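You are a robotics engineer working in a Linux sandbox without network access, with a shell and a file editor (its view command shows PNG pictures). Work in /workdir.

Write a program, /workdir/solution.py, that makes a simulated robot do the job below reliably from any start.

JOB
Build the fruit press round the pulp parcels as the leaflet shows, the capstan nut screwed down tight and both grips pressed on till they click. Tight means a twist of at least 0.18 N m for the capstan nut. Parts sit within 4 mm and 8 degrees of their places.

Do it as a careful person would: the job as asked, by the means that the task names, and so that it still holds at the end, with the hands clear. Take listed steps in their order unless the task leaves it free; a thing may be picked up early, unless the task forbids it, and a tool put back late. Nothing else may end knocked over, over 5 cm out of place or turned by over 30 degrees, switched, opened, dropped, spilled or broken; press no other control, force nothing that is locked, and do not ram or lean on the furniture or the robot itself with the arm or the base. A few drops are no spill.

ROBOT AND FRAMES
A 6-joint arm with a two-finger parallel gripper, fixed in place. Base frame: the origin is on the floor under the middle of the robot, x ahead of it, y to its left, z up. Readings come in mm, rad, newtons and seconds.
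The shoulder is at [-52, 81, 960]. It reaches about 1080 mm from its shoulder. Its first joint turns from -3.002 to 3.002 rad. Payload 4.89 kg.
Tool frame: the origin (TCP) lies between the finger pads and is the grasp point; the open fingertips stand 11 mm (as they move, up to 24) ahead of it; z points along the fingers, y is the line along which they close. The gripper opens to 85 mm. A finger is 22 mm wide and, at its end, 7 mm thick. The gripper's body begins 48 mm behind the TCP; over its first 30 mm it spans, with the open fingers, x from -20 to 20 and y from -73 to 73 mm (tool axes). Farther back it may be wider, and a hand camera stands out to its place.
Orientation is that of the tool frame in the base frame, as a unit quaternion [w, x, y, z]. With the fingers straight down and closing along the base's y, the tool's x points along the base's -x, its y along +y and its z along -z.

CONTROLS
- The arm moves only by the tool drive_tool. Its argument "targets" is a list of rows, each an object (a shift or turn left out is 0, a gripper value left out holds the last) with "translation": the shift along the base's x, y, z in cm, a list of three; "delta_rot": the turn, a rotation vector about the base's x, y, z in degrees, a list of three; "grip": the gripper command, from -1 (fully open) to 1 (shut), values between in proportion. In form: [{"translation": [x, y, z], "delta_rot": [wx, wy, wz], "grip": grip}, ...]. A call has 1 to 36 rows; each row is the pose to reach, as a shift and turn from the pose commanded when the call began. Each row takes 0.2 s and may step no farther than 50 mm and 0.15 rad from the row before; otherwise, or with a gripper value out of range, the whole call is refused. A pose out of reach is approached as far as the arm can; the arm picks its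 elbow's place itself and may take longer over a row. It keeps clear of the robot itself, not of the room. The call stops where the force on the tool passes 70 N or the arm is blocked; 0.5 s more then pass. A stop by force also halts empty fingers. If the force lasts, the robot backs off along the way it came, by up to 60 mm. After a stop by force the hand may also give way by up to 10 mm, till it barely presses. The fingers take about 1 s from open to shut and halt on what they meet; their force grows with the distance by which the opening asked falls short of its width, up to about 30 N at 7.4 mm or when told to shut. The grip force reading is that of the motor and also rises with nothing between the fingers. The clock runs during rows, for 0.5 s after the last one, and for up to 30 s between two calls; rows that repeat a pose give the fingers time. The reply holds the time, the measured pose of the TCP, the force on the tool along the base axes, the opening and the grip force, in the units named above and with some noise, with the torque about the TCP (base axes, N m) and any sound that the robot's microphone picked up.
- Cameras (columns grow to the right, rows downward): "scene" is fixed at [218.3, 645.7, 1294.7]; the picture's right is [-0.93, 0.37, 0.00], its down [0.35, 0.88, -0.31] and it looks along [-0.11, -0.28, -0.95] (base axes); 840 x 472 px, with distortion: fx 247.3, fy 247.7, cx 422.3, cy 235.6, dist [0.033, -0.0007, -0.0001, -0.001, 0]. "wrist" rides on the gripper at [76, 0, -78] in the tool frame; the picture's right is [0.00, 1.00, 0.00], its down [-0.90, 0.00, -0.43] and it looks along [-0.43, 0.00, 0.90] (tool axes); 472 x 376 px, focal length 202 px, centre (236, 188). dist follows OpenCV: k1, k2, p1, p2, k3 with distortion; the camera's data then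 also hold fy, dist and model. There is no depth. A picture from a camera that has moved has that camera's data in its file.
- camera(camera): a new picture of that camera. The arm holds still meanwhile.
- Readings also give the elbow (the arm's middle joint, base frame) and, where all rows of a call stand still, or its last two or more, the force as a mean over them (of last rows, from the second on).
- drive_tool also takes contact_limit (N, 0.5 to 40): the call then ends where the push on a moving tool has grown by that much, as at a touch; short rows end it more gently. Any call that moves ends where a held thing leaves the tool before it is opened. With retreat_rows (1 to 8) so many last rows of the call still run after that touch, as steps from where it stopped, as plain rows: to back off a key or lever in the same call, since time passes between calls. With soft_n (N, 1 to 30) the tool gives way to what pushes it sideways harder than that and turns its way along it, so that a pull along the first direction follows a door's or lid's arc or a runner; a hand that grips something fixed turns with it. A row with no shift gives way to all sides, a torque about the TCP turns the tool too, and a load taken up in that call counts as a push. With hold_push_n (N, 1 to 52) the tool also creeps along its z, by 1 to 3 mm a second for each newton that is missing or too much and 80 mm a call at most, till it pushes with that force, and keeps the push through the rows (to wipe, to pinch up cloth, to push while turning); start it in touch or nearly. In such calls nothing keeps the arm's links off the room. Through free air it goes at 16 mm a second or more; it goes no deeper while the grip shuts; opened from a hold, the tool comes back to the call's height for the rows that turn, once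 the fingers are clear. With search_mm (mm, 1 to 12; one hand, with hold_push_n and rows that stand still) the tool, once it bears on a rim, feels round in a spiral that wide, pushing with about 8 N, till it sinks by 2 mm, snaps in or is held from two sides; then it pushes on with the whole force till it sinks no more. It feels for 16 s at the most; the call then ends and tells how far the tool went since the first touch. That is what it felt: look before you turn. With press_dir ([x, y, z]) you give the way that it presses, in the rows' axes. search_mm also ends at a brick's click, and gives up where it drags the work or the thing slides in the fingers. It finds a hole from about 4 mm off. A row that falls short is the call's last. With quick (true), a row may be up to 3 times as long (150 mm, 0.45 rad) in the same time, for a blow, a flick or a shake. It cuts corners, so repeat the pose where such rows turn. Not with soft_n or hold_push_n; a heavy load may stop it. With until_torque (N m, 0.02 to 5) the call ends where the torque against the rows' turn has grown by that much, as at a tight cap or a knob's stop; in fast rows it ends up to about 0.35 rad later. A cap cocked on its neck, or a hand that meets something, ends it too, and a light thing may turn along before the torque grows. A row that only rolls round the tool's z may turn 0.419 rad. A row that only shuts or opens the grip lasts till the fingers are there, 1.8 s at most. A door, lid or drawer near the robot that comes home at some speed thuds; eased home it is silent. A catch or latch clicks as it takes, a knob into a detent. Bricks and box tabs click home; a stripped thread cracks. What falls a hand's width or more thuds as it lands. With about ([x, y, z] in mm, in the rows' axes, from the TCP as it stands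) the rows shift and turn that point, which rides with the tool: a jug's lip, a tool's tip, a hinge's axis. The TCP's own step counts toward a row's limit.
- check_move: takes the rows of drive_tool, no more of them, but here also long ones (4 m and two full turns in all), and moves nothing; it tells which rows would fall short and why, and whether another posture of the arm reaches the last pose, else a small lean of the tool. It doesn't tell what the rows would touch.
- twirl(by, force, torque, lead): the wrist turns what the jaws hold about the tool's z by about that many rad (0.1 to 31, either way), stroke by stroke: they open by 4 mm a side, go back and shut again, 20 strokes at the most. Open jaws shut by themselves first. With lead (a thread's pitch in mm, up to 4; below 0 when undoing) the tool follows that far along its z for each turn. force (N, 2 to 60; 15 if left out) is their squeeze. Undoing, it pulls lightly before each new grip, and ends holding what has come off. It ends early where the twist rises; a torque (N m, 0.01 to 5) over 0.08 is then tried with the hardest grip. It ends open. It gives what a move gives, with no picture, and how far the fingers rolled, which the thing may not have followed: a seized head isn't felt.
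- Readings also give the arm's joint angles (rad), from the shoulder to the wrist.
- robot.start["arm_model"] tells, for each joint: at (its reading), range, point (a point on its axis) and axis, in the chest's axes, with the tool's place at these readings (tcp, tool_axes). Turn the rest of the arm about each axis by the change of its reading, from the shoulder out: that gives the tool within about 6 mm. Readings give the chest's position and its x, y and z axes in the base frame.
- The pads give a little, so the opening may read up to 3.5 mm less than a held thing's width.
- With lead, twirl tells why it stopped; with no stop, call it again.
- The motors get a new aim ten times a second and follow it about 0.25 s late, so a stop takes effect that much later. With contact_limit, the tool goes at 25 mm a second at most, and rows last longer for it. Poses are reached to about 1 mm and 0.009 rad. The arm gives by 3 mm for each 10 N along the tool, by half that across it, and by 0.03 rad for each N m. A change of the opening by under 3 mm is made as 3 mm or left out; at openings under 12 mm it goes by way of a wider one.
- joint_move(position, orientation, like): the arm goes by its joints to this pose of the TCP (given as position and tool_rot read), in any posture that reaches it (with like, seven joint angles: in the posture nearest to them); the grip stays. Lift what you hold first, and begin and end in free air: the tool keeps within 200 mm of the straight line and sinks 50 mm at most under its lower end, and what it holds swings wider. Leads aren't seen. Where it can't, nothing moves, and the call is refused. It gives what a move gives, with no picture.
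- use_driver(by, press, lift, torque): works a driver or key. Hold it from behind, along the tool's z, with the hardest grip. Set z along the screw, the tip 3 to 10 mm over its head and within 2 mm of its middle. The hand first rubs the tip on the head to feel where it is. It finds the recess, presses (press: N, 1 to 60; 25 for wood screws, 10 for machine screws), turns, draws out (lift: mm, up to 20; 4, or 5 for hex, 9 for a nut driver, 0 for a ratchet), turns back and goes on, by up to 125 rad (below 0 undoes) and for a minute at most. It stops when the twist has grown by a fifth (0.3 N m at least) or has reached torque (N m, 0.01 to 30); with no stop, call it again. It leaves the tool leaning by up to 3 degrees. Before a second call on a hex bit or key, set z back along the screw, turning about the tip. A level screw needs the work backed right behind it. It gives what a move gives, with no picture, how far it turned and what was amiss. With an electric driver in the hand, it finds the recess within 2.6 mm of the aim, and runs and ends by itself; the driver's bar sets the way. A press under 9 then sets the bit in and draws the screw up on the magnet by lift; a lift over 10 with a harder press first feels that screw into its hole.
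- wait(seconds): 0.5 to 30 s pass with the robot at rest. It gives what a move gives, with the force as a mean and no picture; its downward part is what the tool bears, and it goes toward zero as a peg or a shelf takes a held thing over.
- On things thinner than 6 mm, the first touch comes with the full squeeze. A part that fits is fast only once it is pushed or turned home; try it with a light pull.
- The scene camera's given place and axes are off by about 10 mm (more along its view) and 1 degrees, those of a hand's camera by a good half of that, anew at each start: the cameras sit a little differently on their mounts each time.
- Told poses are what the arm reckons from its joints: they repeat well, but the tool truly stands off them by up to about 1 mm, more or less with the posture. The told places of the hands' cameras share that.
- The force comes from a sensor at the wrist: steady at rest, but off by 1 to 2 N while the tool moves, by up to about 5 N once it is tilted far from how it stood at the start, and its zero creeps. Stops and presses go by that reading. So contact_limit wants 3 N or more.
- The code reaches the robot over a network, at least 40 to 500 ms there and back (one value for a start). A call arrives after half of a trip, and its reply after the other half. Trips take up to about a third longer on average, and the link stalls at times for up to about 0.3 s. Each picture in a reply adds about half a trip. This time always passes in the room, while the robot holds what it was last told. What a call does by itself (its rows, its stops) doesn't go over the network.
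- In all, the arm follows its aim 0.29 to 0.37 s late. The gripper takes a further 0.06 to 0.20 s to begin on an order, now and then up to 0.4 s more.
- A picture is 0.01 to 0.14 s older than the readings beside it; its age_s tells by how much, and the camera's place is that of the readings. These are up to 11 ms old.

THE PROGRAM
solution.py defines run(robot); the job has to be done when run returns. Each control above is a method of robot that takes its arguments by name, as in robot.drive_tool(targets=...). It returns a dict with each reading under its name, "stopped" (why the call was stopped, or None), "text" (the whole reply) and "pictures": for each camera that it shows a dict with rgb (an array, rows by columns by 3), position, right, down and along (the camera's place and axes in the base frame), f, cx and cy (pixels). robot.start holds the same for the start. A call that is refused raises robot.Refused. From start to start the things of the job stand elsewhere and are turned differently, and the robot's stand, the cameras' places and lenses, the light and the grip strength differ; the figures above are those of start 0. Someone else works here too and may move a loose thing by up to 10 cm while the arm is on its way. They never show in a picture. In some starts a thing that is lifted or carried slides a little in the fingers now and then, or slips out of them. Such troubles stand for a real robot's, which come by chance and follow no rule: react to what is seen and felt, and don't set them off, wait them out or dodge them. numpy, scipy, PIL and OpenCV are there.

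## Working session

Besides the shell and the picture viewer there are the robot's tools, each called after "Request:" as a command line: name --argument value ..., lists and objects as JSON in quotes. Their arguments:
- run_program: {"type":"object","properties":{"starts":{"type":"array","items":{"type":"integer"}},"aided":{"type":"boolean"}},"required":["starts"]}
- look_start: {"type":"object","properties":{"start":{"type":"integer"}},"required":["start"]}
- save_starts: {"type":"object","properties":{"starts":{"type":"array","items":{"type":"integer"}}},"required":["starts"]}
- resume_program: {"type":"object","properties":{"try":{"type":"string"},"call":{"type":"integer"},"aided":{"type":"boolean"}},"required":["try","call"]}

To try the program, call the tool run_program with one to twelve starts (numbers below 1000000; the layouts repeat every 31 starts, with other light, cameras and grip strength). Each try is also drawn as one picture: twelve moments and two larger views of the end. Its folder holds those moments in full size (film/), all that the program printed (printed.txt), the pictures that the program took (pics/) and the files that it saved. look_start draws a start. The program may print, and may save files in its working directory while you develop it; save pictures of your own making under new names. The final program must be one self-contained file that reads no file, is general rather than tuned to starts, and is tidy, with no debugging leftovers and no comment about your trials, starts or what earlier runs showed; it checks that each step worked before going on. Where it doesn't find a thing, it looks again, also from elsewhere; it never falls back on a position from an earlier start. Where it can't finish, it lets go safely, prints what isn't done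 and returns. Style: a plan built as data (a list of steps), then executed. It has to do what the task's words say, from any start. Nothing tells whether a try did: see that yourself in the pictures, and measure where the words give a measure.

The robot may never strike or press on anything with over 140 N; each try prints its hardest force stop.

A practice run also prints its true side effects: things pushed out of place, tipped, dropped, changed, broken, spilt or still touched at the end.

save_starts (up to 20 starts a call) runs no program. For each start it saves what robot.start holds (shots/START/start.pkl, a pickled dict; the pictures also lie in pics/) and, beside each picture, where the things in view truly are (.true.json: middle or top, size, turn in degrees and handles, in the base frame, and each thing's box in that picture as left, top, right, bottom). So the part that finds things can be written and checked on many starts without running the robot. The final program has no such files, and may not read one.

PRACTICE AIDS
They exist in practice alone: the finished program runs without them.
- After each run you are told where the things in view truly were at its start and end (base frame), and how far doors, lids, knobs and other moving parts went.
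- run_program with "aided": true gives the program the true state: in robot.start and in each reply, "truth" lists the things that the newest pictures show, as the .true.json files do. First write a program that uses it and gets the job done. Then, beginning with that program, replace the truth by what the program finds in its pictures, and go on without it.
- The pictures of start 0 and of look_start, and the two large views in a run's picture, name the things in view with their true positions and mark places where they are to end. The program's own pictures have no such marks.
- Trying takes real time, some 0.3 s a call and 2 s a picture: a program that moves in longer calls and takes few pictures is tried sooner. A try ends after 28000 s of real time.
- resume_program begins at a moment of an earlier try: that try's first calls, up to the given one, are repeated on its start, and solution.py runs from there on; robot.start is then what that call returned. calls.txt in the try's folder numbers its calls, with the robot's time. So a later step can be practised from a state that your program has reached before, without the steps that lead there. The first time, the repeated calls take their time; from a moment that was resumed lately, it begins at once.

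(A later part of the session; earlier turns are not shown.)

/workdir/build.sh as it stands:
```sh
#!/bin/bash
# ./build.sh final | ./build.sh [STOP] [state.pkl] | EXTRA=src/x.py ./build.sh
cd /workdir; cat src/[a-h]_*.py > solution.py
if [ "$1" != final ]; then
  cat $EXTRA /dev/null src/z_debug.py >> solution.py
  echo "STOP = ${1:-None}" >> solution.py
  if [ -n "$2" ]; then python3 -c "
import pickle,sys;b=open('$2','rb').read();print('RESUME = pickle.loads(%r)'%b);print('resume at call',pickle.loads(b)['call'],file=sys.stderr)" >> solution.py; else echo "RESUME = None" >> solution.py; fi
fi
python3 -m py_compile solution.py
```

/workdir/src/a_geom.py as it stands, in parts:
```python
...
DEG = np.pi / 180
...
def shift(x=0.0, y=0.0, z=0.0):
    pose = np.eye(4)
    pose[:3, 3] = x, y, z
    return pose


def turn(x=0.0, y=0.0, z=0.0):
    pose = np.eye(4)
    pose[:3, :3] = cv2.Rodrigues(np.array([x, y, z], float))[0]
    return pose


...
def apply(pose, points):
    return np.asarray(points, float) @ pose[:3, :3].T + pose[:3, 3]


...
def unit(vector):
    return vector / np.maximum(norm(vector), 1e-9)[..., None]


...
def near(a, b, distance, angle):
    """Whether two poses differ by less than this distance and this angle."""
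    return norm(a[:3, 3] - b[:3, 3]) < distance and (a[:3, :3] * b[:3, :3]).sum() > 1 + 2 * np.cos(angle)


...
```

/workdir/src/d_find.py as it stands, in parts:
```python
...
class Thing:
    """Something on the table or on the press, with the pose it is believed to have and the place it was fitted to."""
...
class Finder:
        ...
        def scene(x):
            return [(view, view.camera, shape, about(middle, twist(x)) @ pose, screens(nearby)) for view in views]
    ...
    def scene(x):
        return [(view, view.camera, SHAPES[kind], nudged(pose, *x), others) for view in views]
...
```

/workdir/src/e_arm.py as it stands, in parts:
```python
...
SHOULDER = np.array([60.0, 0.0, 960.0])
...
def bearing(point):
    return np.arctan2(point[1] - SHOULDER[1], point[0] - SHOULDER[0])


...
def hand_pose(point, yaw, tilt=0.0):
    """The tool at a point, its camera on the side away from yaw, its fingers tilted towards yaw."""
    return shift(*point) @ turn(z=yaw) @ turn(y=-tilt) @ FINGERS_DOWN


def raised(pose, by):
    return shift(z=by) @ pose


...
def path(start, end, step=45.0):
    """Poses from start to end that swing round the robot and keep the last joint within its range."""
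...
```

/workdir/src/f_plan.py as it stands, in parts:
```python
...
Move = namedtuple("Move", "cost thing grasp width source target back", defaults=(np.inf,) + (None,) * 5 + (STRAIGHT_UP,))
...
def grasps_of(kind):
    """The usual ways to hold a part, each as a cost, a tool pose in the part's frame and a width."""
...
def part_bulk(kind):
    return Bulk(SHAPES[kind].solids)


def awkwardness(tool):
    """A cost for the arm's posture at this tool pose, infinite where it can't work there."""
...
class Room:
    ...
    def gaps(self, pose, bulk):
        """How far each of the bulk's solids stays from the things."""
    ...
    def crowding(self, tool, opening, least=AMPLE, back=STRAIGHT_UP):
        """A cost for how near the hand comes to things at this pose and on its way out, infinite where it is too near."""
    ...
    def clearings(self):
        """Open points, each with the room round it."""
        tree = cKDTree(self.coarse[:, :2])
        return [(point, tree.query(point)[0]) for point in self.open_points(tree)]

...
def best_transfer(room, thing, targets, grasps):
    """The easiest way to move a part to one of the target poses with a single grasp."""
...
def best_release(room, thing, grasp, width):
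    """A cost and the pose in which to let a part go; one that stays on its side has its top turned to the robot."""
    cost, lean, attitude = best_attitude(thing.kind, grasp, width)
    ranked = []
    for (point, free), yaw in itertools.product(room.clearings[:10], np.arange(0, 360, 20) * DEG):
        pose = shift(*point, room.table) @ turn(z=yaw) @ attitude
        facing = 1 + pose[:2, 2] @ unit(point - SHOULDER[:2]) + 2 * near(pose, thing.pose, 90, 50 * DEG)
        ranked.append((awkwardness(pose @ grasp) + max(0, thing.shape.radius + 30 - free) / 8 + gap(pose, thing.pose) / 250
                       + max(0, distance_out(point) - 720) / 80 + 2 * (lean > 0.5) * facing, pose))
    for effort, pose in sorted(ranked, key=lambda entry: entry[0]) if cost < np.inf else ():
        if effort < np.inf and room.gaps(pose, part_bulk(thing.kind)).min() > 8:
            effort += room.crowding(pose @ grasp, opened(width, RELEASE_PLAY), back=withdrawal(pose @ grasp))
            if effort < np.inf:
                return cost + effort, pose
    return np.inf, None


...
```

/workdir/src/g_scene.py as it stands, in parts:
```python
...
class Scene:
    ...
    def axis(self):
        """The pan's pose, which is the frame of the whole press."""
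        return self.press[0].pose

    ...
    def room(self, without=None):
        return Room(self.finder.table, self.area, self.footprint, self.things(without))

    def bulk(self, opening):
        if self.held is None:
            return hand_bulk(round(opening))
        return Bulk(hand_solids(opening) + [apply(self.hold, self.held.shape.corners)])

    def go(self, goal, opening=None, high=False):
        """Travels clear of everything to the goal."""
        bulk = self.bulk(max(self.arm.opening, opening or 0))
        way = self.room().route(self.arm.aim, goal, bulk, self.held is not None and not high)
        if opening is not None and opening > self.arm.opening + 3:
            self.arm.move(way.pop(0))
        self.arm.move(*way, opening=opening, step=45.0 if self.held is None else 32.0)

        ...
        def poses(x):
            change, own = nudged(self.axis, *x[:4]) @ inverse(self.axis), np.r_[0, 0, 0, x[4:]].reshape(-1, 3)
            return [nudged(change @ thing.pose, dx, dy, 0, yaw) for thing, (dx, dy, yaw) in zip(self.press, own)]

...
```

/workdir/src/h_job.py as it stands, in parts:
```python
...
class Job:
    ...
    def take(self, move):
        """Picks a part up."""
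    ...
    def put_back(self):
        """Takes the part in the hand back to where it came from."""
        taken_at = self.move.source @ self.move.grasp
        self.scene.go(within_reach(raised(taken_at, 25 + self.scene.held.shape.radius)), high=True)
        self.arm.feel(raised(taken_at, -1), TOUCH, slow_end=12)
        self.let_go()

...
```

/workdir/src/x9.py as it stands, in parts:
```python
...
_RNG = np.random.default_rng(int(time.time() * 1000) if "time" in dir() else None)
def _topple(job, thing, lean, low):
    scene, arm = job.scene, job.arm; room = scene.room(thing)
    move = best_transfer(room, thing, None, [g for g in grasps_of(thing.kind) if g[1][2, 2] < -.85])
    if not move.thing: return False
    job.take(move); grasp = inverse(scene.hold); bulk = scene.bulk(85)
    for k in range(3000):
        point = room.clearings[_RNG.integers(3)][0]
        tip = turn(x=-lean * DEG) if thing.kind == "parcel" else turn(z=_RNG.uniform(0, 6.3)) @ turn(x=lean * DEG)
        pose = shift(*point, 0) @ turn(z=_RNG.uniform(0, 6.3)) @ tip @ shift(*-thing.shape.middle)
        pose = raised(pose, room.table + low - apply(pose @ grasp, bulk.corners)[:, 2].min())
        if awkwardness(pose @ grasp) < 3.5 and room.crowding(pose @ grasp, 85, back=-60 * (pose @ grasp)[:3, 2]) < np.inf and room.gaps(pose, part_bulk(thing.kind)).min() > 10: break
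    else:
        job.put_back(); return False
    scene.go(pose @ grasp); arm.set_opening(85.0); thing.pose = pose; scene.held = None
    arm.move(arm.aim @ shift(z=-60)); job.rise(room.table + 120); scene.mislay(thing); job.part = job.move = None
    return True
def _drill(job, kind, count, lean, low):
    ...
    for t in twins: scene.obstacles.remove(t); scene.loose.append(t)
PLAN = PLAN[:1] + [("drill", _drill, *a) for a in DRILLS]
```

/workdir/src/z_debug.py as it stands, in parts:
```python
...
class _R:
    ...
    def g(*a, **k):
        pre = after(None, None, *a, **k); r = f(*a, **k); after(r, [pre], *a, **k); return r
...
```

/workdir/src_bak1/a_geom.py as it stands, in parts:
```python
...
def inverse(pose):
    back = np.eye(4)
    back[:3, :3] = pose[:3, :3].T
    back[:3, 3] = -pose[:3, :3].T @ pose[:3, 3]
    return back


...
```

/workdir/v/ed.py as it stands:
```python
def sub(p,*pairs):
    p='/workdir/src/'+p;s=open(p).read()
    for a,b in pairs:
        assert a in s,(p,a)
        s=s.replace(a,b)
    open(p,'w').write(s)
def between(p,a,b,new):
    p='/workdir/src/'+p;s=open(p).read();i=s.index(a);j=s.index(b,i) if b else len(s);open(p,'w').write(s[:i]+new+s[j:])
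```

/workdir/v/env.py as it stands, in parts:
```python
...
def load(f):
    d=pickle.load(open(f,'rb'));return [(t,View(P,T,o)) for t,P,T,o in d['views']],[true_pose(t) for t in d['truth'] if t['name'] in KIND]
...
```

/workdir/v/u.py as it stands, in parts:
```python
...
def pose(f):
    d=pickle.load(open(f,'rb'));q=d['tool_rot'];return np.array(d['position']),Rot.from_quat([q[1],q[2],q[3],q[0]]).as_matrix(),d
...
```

```bash
cd /workdir/v && python3 - <<'EOF'
from ed import *
sub('f_plan.py',("""        facing = 1 + pose[:2, 2] @ unit(point - SHOULDER[:2]) + 2 * near(pose, thing.pose, 90, 50 * DEG)
""","""        facing = abs(0.7 + pose[:2, 2] @ unit(point - SHOULDER[:2])) + 2 * near(pose, thing.pose, 150, 50 * DEG)
"""),("""2 * (lean > 0.5) * facing""","""3 * (lean > 0.5) * facing"""),("has its top turned to the robot","has its top turned half to the robot"))
sub('x9.py',("""PLAN = PLAN[:1] + [("drill", _drill, *a) for a in DRILLS]""","""def _drills(job):
    key = min(DRILLS, key=lambda k: abs(k - job.scene.axis[0, 3]))
    for a in DRILLS[key]: _drill(job, *a)
PLAN = PLAN[:1] + [("drill", _drills)]"""),("if awkwardness(pose @ grasp) < 3.5","if awkwardness(pose @ grasp) < 4.5"),("range(3000)","range(8000)"))
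EOF
cd ..; cat > src/xd.py <<'EOF'
DRILLS = {748: [("disc", 9, 100, 40), ("board", 9, 100, 30)], 715: [("plate", 9, 105, 50), ("nut", 9, 100, 40)], 651: [("board", 9, 100, 40), ("disc", 9, 105, 60)],
          682: [("nut", 9, 100, 30), ("plate", 9, 105, 30)], 624: [("half", 10, 90, 30), ("grip", 8, 80, 30)], 577: [("grip", 8, 80, 30), ("half", 10, 100, 40)]}
EOF
python3 - <<'EOF'
import json,numpy as np
for s in (1,2,6,13,9,0):
    t=[t for t in json.load(open(f'/workdir/shots/{s}/pics/000_scene.true.json'))['things'] if 'pan' in t['name']][0];print(s,t['centre'][0]-15*np.sin(np.radians(t['yaw'])))
EOF
```

```text
1 777.9178284305241
2 715.6155509717785
6 650.4398058657475
13 682.1118077253801
9 624.5234924505376
0 576.6066017177982
```

```bash
cd /workdir; sed -i 's/748:/778:/' src/xd.py; EXTRA="src/xd.py src/x9.py" ./build.sh
```

```text
(no output)
```

Request:
run_program --starts '[1,2,6,13,9,0]' --aided true

```text
start 1: the program ran to its end; ended at 119 s after 61 calls; force stops 0; side effects: none; picture: runs/034_start1/film.png
truly, at the start (base frame, mm): fruit press pan middle [763.0, 103.0, 846.0], turned -96.0 degrees; drain disc middle [618.0, 305.0, 758.0], turned -95.0 degrees; pulp parcel middle [752.0, 285.0, 769.0], turned -102.0 degrees; basket half middle [557.0, 485.0, 782.0], turned -100.0 degrees; locking staple middle [555.0, -313.0, 769.0], turned -94.0 degrees; pressing board middle [551.0, -74.0, 757.0], turned -100.0 degrees; pressing block middle [654.0, -319.0, 752.0], turned 9.0 degrees; pulp parcel middle [861.0, 372.0, 769.0], turned -63.0 degrees; basket half middle [744.0, 602.0, 782.0], turned -57.0 degrees; locking staple middle [553.0, -352.0, 769.0], turned -94.0 degrees; pressing board middle [675.0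, -143.0, 757.0], turned 100.0 degrees; pressing block middle [775.0, -92.0, 752.0], turned 157.0 degrees; pressure plate middle [876.0, -249.0, 749.0], turned 13.0 degrees; capstan nut middle [811.0, -396.0, 754.0], turned -154.0 degrees; wooden grip middle [615.0, -468.0, 752.0], turned 85.0 degrees; wooden grip middle [542.0, 145.0, 752.0], turned 114.0 degrees
truly, at the end (base frame, mm): fruit press pan middle [763.0, 103.0, 846.0], turned -96.0 degrees; drain disc middle [618.0, 305.0, 758.0], turned -94.0 degrees; pulp parcel middle [752.0, 285.0, 769.0], turned -102.0 degrees; basket half middle [557.0, 485.0, 782.0], turned -100.0 degrees; locking staple middle [555.0, -313.0, 769.0], turned -94.0 degrees; pressing board middle [551.0, -74.0, 757.0], turned -100.0 degrees; pressing block middle [654.0, -319.0, 752.0], turned 9.0 degrees; pulp parcel middle [861.0, 372.0, 769.0], turned -63.0 degrees; basket half middle [744.0, 602.0, 782.0], turned -57.0 degrees; locking staple middle [553.0, -352.0, 769.0], turned -94.0 degrees; pressing board middle [675.0, -144.0, 757.0], turned 100.0 degrees; pressing block middle [775.0, -92.0, 752.0], turned 157.0 degrees; pressure plate middle [876.0, -249.0, 749.0], turned 13.0 degrees; capstan nut middle [811.0, -396.0, 754.0], turned -154.0 degrees; wooden grip middle [615.0, -468.0, 752.0], turned 85.0 degrees; wooden grip middle [542.0, 145.0, 752.0], turned 114.0 degrees
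The press is built.

start 2: the program ran to its end; ended at 142 s after 70 calls; force stops 0; side effects: none; picture: runs/034_start2/film.png
truly, at the start (base frame, mm): fruit press pan middle [701.0, 162.0, 846.0], turned -103.0 degrees; drain disc middle [642.0, 400.0, 758.0], turned -77.0 degrees; pulp parcel middle [882.0, 635.0, 769.0], turned 3.0 degrees; basket half middle [678.0, 612.0, 782.0], turned 76.0 degrees; locking staple middle [602.0, -268.0, 769.0], turned -123.0 degrees; pressing board middle [601.0, -51.0, 757.0], turned -58.0 degrees; pressing block middle [639.0, -176.0, 752.0], turned 97.0 degrees; pulp parcel middle [867.0, 376.0, 769.0], turned -177.0 degrees; basket half middle [818.0, 454.0, 782.0], turned 3.0 degrees; locking staple middle [580.0, -301.0, 769.0], turned -123.0 degrees; pressing board middle [711.0, -44.0, 757.0], turned -80.0 degrees; pressing block middle [849.0, -81.0, 752.0], turned -177.0 degrees; pressure plate middle [968.0, -177.0, 749.0], turned -114.0 degrees; capstan nut middle [892.0, -302.0, 754.0], turned 8.0 degrees; wooden grip middle [840.0, -221.0, 752.0], turned 69.0 degrees; wooden grip middle [892.0, 22.0, 752.0], turned -108.0 degrees
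truly, at the end (base frame, mm): fruit press pan middle [701.0, 162.0, 846.0], turned -103.0 degrees; drain disc middle [642.0, 400.0, 758.0], turned -77.0 degrees; pulp parcel middle [882.0, 635.0, 769.0], turned 3.0 degrees; basket half middle [678.0, 612.0, 782.0], turned 76.0 degrees; locking staple middle [602.0, -268.0, 769.0], turned -123.0 degrees; pressing board middle [601.0, -51.0, 757.0], turned -58.0 degrees; pressing block middle [639.0, -176.0, 752.0], turned 97.0 degrees; pulp parcel middle [867.0, 376.0, 769.0], turned -177.0 degrees; basket half middle [818.0, 454.0, 782.0], turned 3.0 degrees; locking staple middle [580.0, -301.0, 769.0], turned -123.0 degrees; pressing board middle [711.0, -44.0, 757.0], turned -80.0 degrees; pressing block middle [849.0, -81.0, 752.0], turned -177.0 degrees; pressure plate middle [968.0, -177.0, 749.0], turned -114.0 degrees; capstan nut middle [892.0, -302.0, 754.0], turned 8.0 degrees; wooden grip middle [840.0, -221.0, 752.0], turned 69.0 degrees; wooden grip middle [892.0, 22.0, 752.0], turned -108.0 degrees
The press is built.

start 6: the program ran to its end; ended at 181 s after 71 calls; force stops 0; side effects: none; picture: runs/034_start6/film.png
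truly, at the start (base frame, mm): fruit press pan middle [641.0, -373.0, 846.0], turned -141.0 degrees; drain disc middle [667.0, -118.0, 758.0], turned -130.0 degrees; pulp parcel middle [748.0, -220.0, 769.0], turned -139.0 degrees; basket half middle [887.0, 87.0, 782.0], turned -117.0 degrees; locking staple middle [277.0, -552.0, 769.0], turned -133.0 degrees; pressing board middle [396.0, -396.0, 757.0], turned -135.0 degrees; pressing block middle [382.0, -611.0, 752.0], turned -133.0 degrees; pulp parcel middle [891.0, -239.0, 769.0], turned -139.0 degrees; basket half middle [1010.0, -91.0, 782.0], turned 95.0 degrees; locking staple middle [250.0, -582.0, 769.0], turned -133.0 degrees; pressing board middle [509.0, -557.0, 757.0], turned -158.0 degrees; pressing block middle [565.0, -644.0, 752.0], turned 158.0 degrees; pressure plate middle [514.0, -760.0, 749.0], turned 160.0 degrees; capstan nut middle [172.0, -636.0, 754.0], turned -54.0 degrees; wooden grip middle [545.0, -224.0, 752.0], turned 166.0 degrees; wooden grip middle [359.0, -497.0, 752.0], turned 179.0 degrees
truly, at the end (base frame, mm): fruit press pan middle [641.0, -373.0, 846.0], turned -141.0 degrees; drain disc middle [668.0, -116.0, 758.0], turned -129.0 degrees; pulp parcel middle [748.0, -220.0, 769.0], turned -139.0 degrees; basket half middle [887.0, 87.0, 782.0], turned -117.0 degrees; locking staple middle [277.0, -552.0, 769.0], turned -133.0 degrees; pressing board middle [396.0, -396.0, 757.0], turned -135.0 degrees; pressing block middle [382.0, -611.0, 752.0], turned -133.0 degrees; pulp parcel middle [891.0, -239.0, 769.0], turned -139.0 degrees; basket half middle [1010.0, -91.0, 782.0], turned 95.0 degrees; locking staple middle [250.0, -582.0, 769.0], turned -133.0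 degrees; pressing board middle [508.0, -560.0, 757.0], turned -163.0 degrees; pressing block middle [565.0, -644.0, 752.0], turned 158.0 degrees; pressure plate middle [514.0, -760.0, 749.0], turned 160.0 degrees; capstan nut middle [172.0, -636.0, 754.0], turned -54.0 degrees; wooden grip middle [545.0, -224.0, 752.0], turned 166.0 degrees; wooden grip middle [359.0, -497.0, 752.0], turned 179.0 degrees
The press is built.

start 13: the program ran to its end; ended at 124 s after 62 calls; force stops 0; side effects: none; picture: runs/034_start13/film.png
truly, at the start (base frame, mm): fruit press pan middle [697.0, 81.0, 846.0], turned 97.0 degrees; drain disc middle [562.0, 291.0, 758.0], turned -8.0 degrees; pulp parcel middle [493.0, 128.0, 769.0], turned 77.0 degrees; basket half middle [535.0, 514.0, 782.0], turned 140.0 degrees; locking staple middle [492.0, -269.0, 769.0], turned -76.0 degrees; pressing board middle [494.0, -160.0, 757.0], turned 167.0 degrees; pressing block middle [763.0, -164.0, 752.0], turned 56.0 degrees; pulp parcel middle [730.0, 281.0, 769.0], turned 45.0 degrees; basket half middle [794.0, 498.0, 782.0], turned 27.0 degrees; locking staple middle [501.0, -307.0, 769.0], turned -76.0 degrees; pressing board middle [862.0, -328.0, 757.0], turned -167.0 degrees; pressing block middle [499.0, 11.0, 752.0], turned -159.0 degrees; pressure plate middle [602.0, -529.0, 749.0], turned -40.0 degrees; capstan nut middle [591.0, -233.0, 754.0], turned -92.0 degrees; wooden grip middle [631.0, -115.0, 752.0], turned 173.0 degrees; wooden grip middle [677.0, -272.0, 752.0], turned 34.0 degrees
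truly, at the end (base frame, mm): fruit press pan middle [697.0, 81.0, 846.0], turned 97.0 degrees; drain disc middle [562.0, 291.0, 758.0], turned -8.0 degrees; pulp parcel middle [493.0, 128.0, 769.0], turned 77.0 degrees; basket half middle [535.0, 514.0, 782.0], turned 140.0 degrees; locking staple middle [492.0, -269.0, 769.0], turned -76.0 degrees; pressing board middle [494.0, -160.0, 757.0], turned 167.0 degrees; pressing block middle [763.0, -164.0, 752.0], turned 56.0 degrees; pulp parcel middle [730.0, 281.0, 769.0], turned 45.0 degrees; basket half middle [794.0, 498.0, 782.0], turned 27.0 degrees; locking staple middle [501.0, -307.0, 769.0], turned -76.0 degrees; pressing board middle [862.0, -328.0, 757.0], turned -167.0 degrees; pressing block middle [499.0, 11.0, 752.0], turned -159.0 degrees; pressure plate middle [602.0, -529.0, 749.0], turned -40.0 degrees; capstan nut middle [592.0, -233.0, 754.0], turned -92.0 degrees; wooden grip middle [631.0, -115.0, 752.0], turned 173.0 degrees; wooden grip middle [677.0, -272.0, 752.0], turned 34.0 degrees
The press is built.

start 9: the program ran to its end; ended at 551 s after 203 calls; force stops 0; side effects: none; picture: runs/034_start9/film.png
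truly, at the start (base frame, mm): fruit press pan middle [624.0, 45.0, 846.0], turned -178.0 degrees; drain disc middle [563.0, 380.0, 758.0], turned -90.0 degrees; pulp parcel middle [463.0, 71.0, 769.0], turned 89.0 degrees; basket half middle [637.0, 545.0, 782.0], turned -23.0 degrees; locking staple middle [572.0, -306.0, 769.0], turned -128.0 degrees; pressing board middle [500.0, -161.0, 757.0], turned 3.0 degrees; pressing block middle [747.0, -138.0, 752.0], turned 172.0 degrees; pulp parcel middle [728.0, 254.0, 769.0], turned 24.0 degrees; basket half middle [728.0, 387.0, 782.0], turned -179.0 degrees; locking staple middle [547.0, -337.0, 769.0], turned -128.0 degrees; pressing board middle [606.0, -174.0, 757.0], turned -94.0 degrees; pressing block middle [783.0, 48.0, 752.0], turned -176.0 degrees; pressure plate middle [841.0, -264.0, 749.0], turned -5.0 degrees; capstan nut middle [693.0, -295.0, 754.0], turned 72.0 degrees; wooden grip middle [457.0, -283.0, 752.0], turned 23.0 degrees; wooden grip middle [842.0, -180.0, 752.0], turned 32.0 degrees
truly, at the end (base frame, mm): fruit press pan middle [624.0, 45.0, 846.0], turned -178.0 degrees; drain disc middle [563.0, 380.0, 758.0], turned -90.0 degrees; pulp parcel middle [461.0, 68.0, 769.0], turned 90.0 degrees; basket half middle [637.0, 545.0, 782.0], turned -23.0 degrees; locking staple middle [572.0, -306.0, 769.0], turned -128.0 degrees; pressing board middle [500.0, -161.0, 757.0], turned 3.0 degrees; pressing block middle [747.0, -138.0, 752.0], turned 172.0 degrees; pulp parcel middle [728.0, 254.0, 769.0], turned 24.0 degrees; basket half middle [901.0, -140.0, 840.0], turned -173.0 degrees; locking staple middle [547.0, -337.0, 769.0], turned -128.0 degrees; pressing board middle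 [606.0, -174.0, 757.0], turned -94.0 degrees; pressing block middle [783.0, 48.0, 752.0], turned -176.0 degrees; pressure plate middle [841.0, -264.0, 749.0], turned -5.0 degrees; capstan nut middle [693.0, -295.0, 754.0], turned 72.0 degrees; wooden grip middle [457.0, -283.0, 752.0], turned 23.0 degrees; wooden grip middle [842.0, -180.0, 752.0], turned 32.0 degrees
The press is built.

start 0: the program ran to its end; ended at 123 s after 49 calls; force stops 0; side effects: none; picture: runs/034_start0/film.png
truly, at the start (base frame, mm): fruit press pan middle [566.0, 495.0, 846.0], turned -45.0 degrees; drain disc middle [273.0, 569.0, 758.0], turned -111.0 degrees; pulp parcel middle [429.0, 605.0, 769.0], turned -71.0 degrees; basket half middle [154.0, 732.0, 782.0], turned 150.0 degrees; locking staple middle [793.0, 204.0, 769.0], turned -11.0 degrees; pressing board middle [537.0, 287.0, 757.0], turned -56.0 degrees; pressing block middle [644.0, 633.0, 752.0], turned -121.0 degrees; pulp parcel middle [452.0, 754.0, 769.0], turned 139.0 degrees; basket half middle [311.0, 751.0, 782.0], turned -57.0 degrees; locking staple middle [832.0, 196.0, 769.0], turned -11.0 degrees; pressing board middle [825.0, 452.0, 757.0], turned 43.0 degrees; pressing block middle [755.0, 83.0, 752.0], turned -165.0 degrees; pressure plate middle [869.0, 336.0, 749.0], turned 69.0 degrees; capstan nut middle [910.0, 42.0, 754.0], turned 149.0 degrees; wooden grip middle [754.0, 279.0, 752.0], turned 161.0 degrees; wooden grip middle [680.0, 408.0, 752.0], turned -105.0 degrees
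truly, at the end (base frame, mm): fruit press pan middle [566.0, 495.0, 846.0], turned -45.0 degrees; drain disc middle [273.0, 569.0, 758.0], turned -111.0 degrees; pulp parcel middle [429.0, 605.0, 769.0], turned -71.0 degrees; basket half middle [154.0, 732.0, 782.0], turned 150.0 degrees; locking staple middle [793.0, 204.0, 769.0], turned -11.0 degrees; pressing board middle [537.0, 287.0, 757.0], turned -56.0 degrees; pressing block middle [644.0, 633.0, 752.0], turned -121.0 degrees; pulp parcel middle [452.0, 754.0, 769.0], turned 139.0 degrees; basket half middle [311.0, 751.0, 782.0], turned -57.0 degrees; locking staple middle [832.0, 196.0, 769.0], turned -11.0 degrees; pressing board middle [825.0, 452.0, 757.0], turned 43.0 degrees; pressing block middle [755.0, 83.0, 752.0], turned -165.0 degrees; pressure plate middle [869.0, 336.0, 749.0], turned 69.0 degrees; capstan nut middle [910.0, 42.0, 754.0], turned 149.0 degrees; wooden grip middle [754.0, 279.0, 752.0], turned 161.0 degrees; wooden grip middle [680.0, 408.0, 752.0], turned -105.0 degrees
The press is built.
```

```bash
cd /workdir; v/tr 034_start9 0 60 | sed 's/DRILL//; s/, / /g'; python3 - <<'EOF'
import sys;sys.path.insert(0,'v')
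from ed import *
between('x9.py','    move = best_transfer','    scene.go(pose @ grasp)','''    move = best_transfer(room, thing, None, [g for g in grasps_of(thing.kind) if -.8 < g[1][2, 2] < -.65]) if thing.kind != "grip" else Move()
    move = move if move.thing else best_transfer(room, thing, None, grasps_of(thing.kind))
    if not move.thing: return False
    job.take(move); grasp = inverse(scene.hold); bulk = scene.bulk(85); want = _RNG.uniform(lean - 25, lean + 25) * DEG; poses = []
    for k in range(1500):
        point = room.clearings[_RNG.integers(2)][0]
        tool = hand_pose((0, 0, 0), bearing(point) + _RNG.uniform(-.8, .8), _RNG.uniform(40, 88) * DEG) @ turn(z=_RNG.uniform(0, 6.3))
        tool = shift(*point, 0) @ shift(*-apply(tool @ scene.hold, thing.shape.middle)) @ tool
        tool = raised(tool, room.table + low - apply(tool, bulk.corners)[:, 2].min())
        if awkwardness(tool) < 5 and abs(tool[2, 1]) < .5: poses.append((abs(Thing(thing.kind, tool @ scene.hold).lean - want), tool @ scene.hold))
    for _, pose in sorted(poses, key=lambda e: e[0]):
        if room.crowding(pose @ grasp, 85, back=-60 * (pose @ grasp)[:3, 2]) < np.inf and room.gaps(pose, part_bulk(thing.kind)).min() > 10: break
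    else:
        job.put_back(); return False
''')
EOF
cat > src/xd.py <<'EOF'
DRILLS = {778: [("disc", 9, 125, 12), ("board", 9, 120, 12)], 715: [("plate", 9, 125, 12), ("nut", 9, 120, 12)], 651: [("board", 9, 100, 12), ("disc", 9, 125, 12)],
          682: [("nut", 9, 100, 12), ("plate", 9, 125, 12)], 624: [("grip", 8, 80, 12), ("half", 10, 100, 12)], 577: [("half", 10, 110, 12), ("grip", 8, 80, 12)]}
EOF
EXTRA="src/xd.py src/x9.py" ./build.sh
```

```text
[37]  half stands after 0
[54] fallen half score 1.06 lean 90 bottom 0.0 at [487 169 774] up [ 0.1 -1 0 ]
[54] move half lean 90 cost 22.1 tilt 12 cam low w 10 -> [534 239 747] tilt 68 lean 14 at [487 169 774] r 460
[54]  half up [0.09 -1.0 0.0] tip [ 60 -15 9] pointing [-0.26 0.96 -0.13] to up [0.05 -0.24 0.97] drop -0
[74] fallen half score 1.19 lean 90 bottom 0.0 at [517 196 774] up [ 0 -1 0]
[74] move half lean 90 cost 18.4 tilt 35 cam high w 10 back [ 10 -23 37] -> [534 234 744] tilt 51 lean 8 at [517 196 774] r 497
[74]  half up [0.03 -1.0 0.0] tip [-60 -16 5] pointing [0.22 0.83 -0.52] to up [-0.07 -0.13 0.99] drop -0
[95] fallen half score 1.18 lean 90 bottom 0.0 at [573 267 774] up [ 0.1 -1 0 ]
[95] move half lean 90 cost 19.8 tilt 28 cam low w 10 back [18 11 40] -> [535 235 744] tilt 61 lean 8 at [573 267 774] r 578
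[95]  half up [0.07 -1.0 0.0] tip [-60 -15 7] pointing [0.24 0.9 -0.36] to up [-0.07 -0.13 0.99] drop -0
[116] fallen half score 0.91 lean 90 bottom 0.0 at [553 285 774] up [-0.1 -1 0 ]
[116] move half lean 90 cost 20.0 tilt 30 cam high w 10 back [ 19 -12 39] -> [530 228 749] tilt 56 lean 13 at [553 285 774] r 570
[116]  half up [-0.08 -1.0 0.0] tip [ 60 -15 6] pointing [-0.24 0.88 -0.4] to up [0.16 -0.16 0.98] drop -0
[137] fallen half score 0.02 lean 37 bottom 0.0 at [494 223 804] up [ 0.5 -0.3 0.8]
[159] fallen half score 0.00 lean 139 bottom 0.0 at [499 525 795] up [-0 0.7 -0.8]
[166] fallen half score 0.07 lean 52 bottom 5.5 at [ 560 -459 807] up [0.1 0.8 0.6]
[172] fallen half score 0.27 lean 81 bottom 46.4 at [1108 -137 854] up [0.5 0.9 0.2]
[178] fallen half score 0.24 lean 78 bottom 0.0 at [1084 294 781] up [ 0.3 -0.9 0.2]
[184] fallen half score 0.27 lean 33 bottom 0.0 at [523 49 804] up [-0.2 0.5 0.8]
[190] fallen half score 0.25 lean 138 bottom 0.0 at [513 28 796] up [-0 0.7 -0.7]
[196] fallen half score 0.42 lean 117 bottom 14.7 at [ 902 -138 830] up [ 0.4 0.8 -0.5]
[202] fallen half score 1.25 lean 82 bottom 61.3 at [ 900 -140 839] up [ 0.1 -1 0.1]
[202] !!!!! Trouble there is no way to take hold of the half
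[202]  grip stands after 0
```

```bash
cd /workdir; ls; wc -l src/*; cat build.sh; ls runs | tail -20
```

```text
__pycache__
build.sh
d16
d9
lg
pics
runs
shots
solution.py
src
src_bak1
src_bak2
src_bak3
src_bak4
start0
v
   239 src/a_geom.py
   146 src/b_parts.py
    67 src/base.py
   102 src/c_fit.py
   340 src/d_find.py
   202 src/e_arm.py
   416 src/f_plan.py
   295 src/g_scene.py
   468 src/h_job.py
    21 src/x1.py
    24 src/x2.py
    16 src/x3.py
     8 src/x4.py
    25 src/x5.py
    19 src/x6.py
    35 src/x7.py
    18 src/x8.py
    45 src/x9.py
     2 src/xd.py
   108 src/z_debug.py
  2596 total
#!/bin/bash
# ./build.sh final | ./build.sh [STOP] [state.pkl] | EXTRA=src/x.py ./build.sh
cd /workdir; cat src/[a-h]_*.py > solution.py
if [ "$1" != final ]; then
  cat $EXTRA /dev/null src/z_debug.py >> solution.py
  echo "STOP = ${1:-None}" >> solution.py
  if [ -n "$2" ]; then python3 -c "
import pickle,sys;b=open('$2','rb').read();print('RESUME = pickle.loads(%r)'%b);print('resume at call',pickle.loads(b)['call'],file=sys.stderr)" >> solution.py; else echo "RESUME = None" >> solution.py; fi
fi
python3 -m py_compile solution.py
029_start21
029_start3
029_start5
030_start16
030_start22
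030_start3
030_start9
031_start0
031_start9
032_start9
033_start1
033_start13
033_start2
033_start6
034_start0
034_start1
034_start13
034_start2
034_start6
034_start9
```

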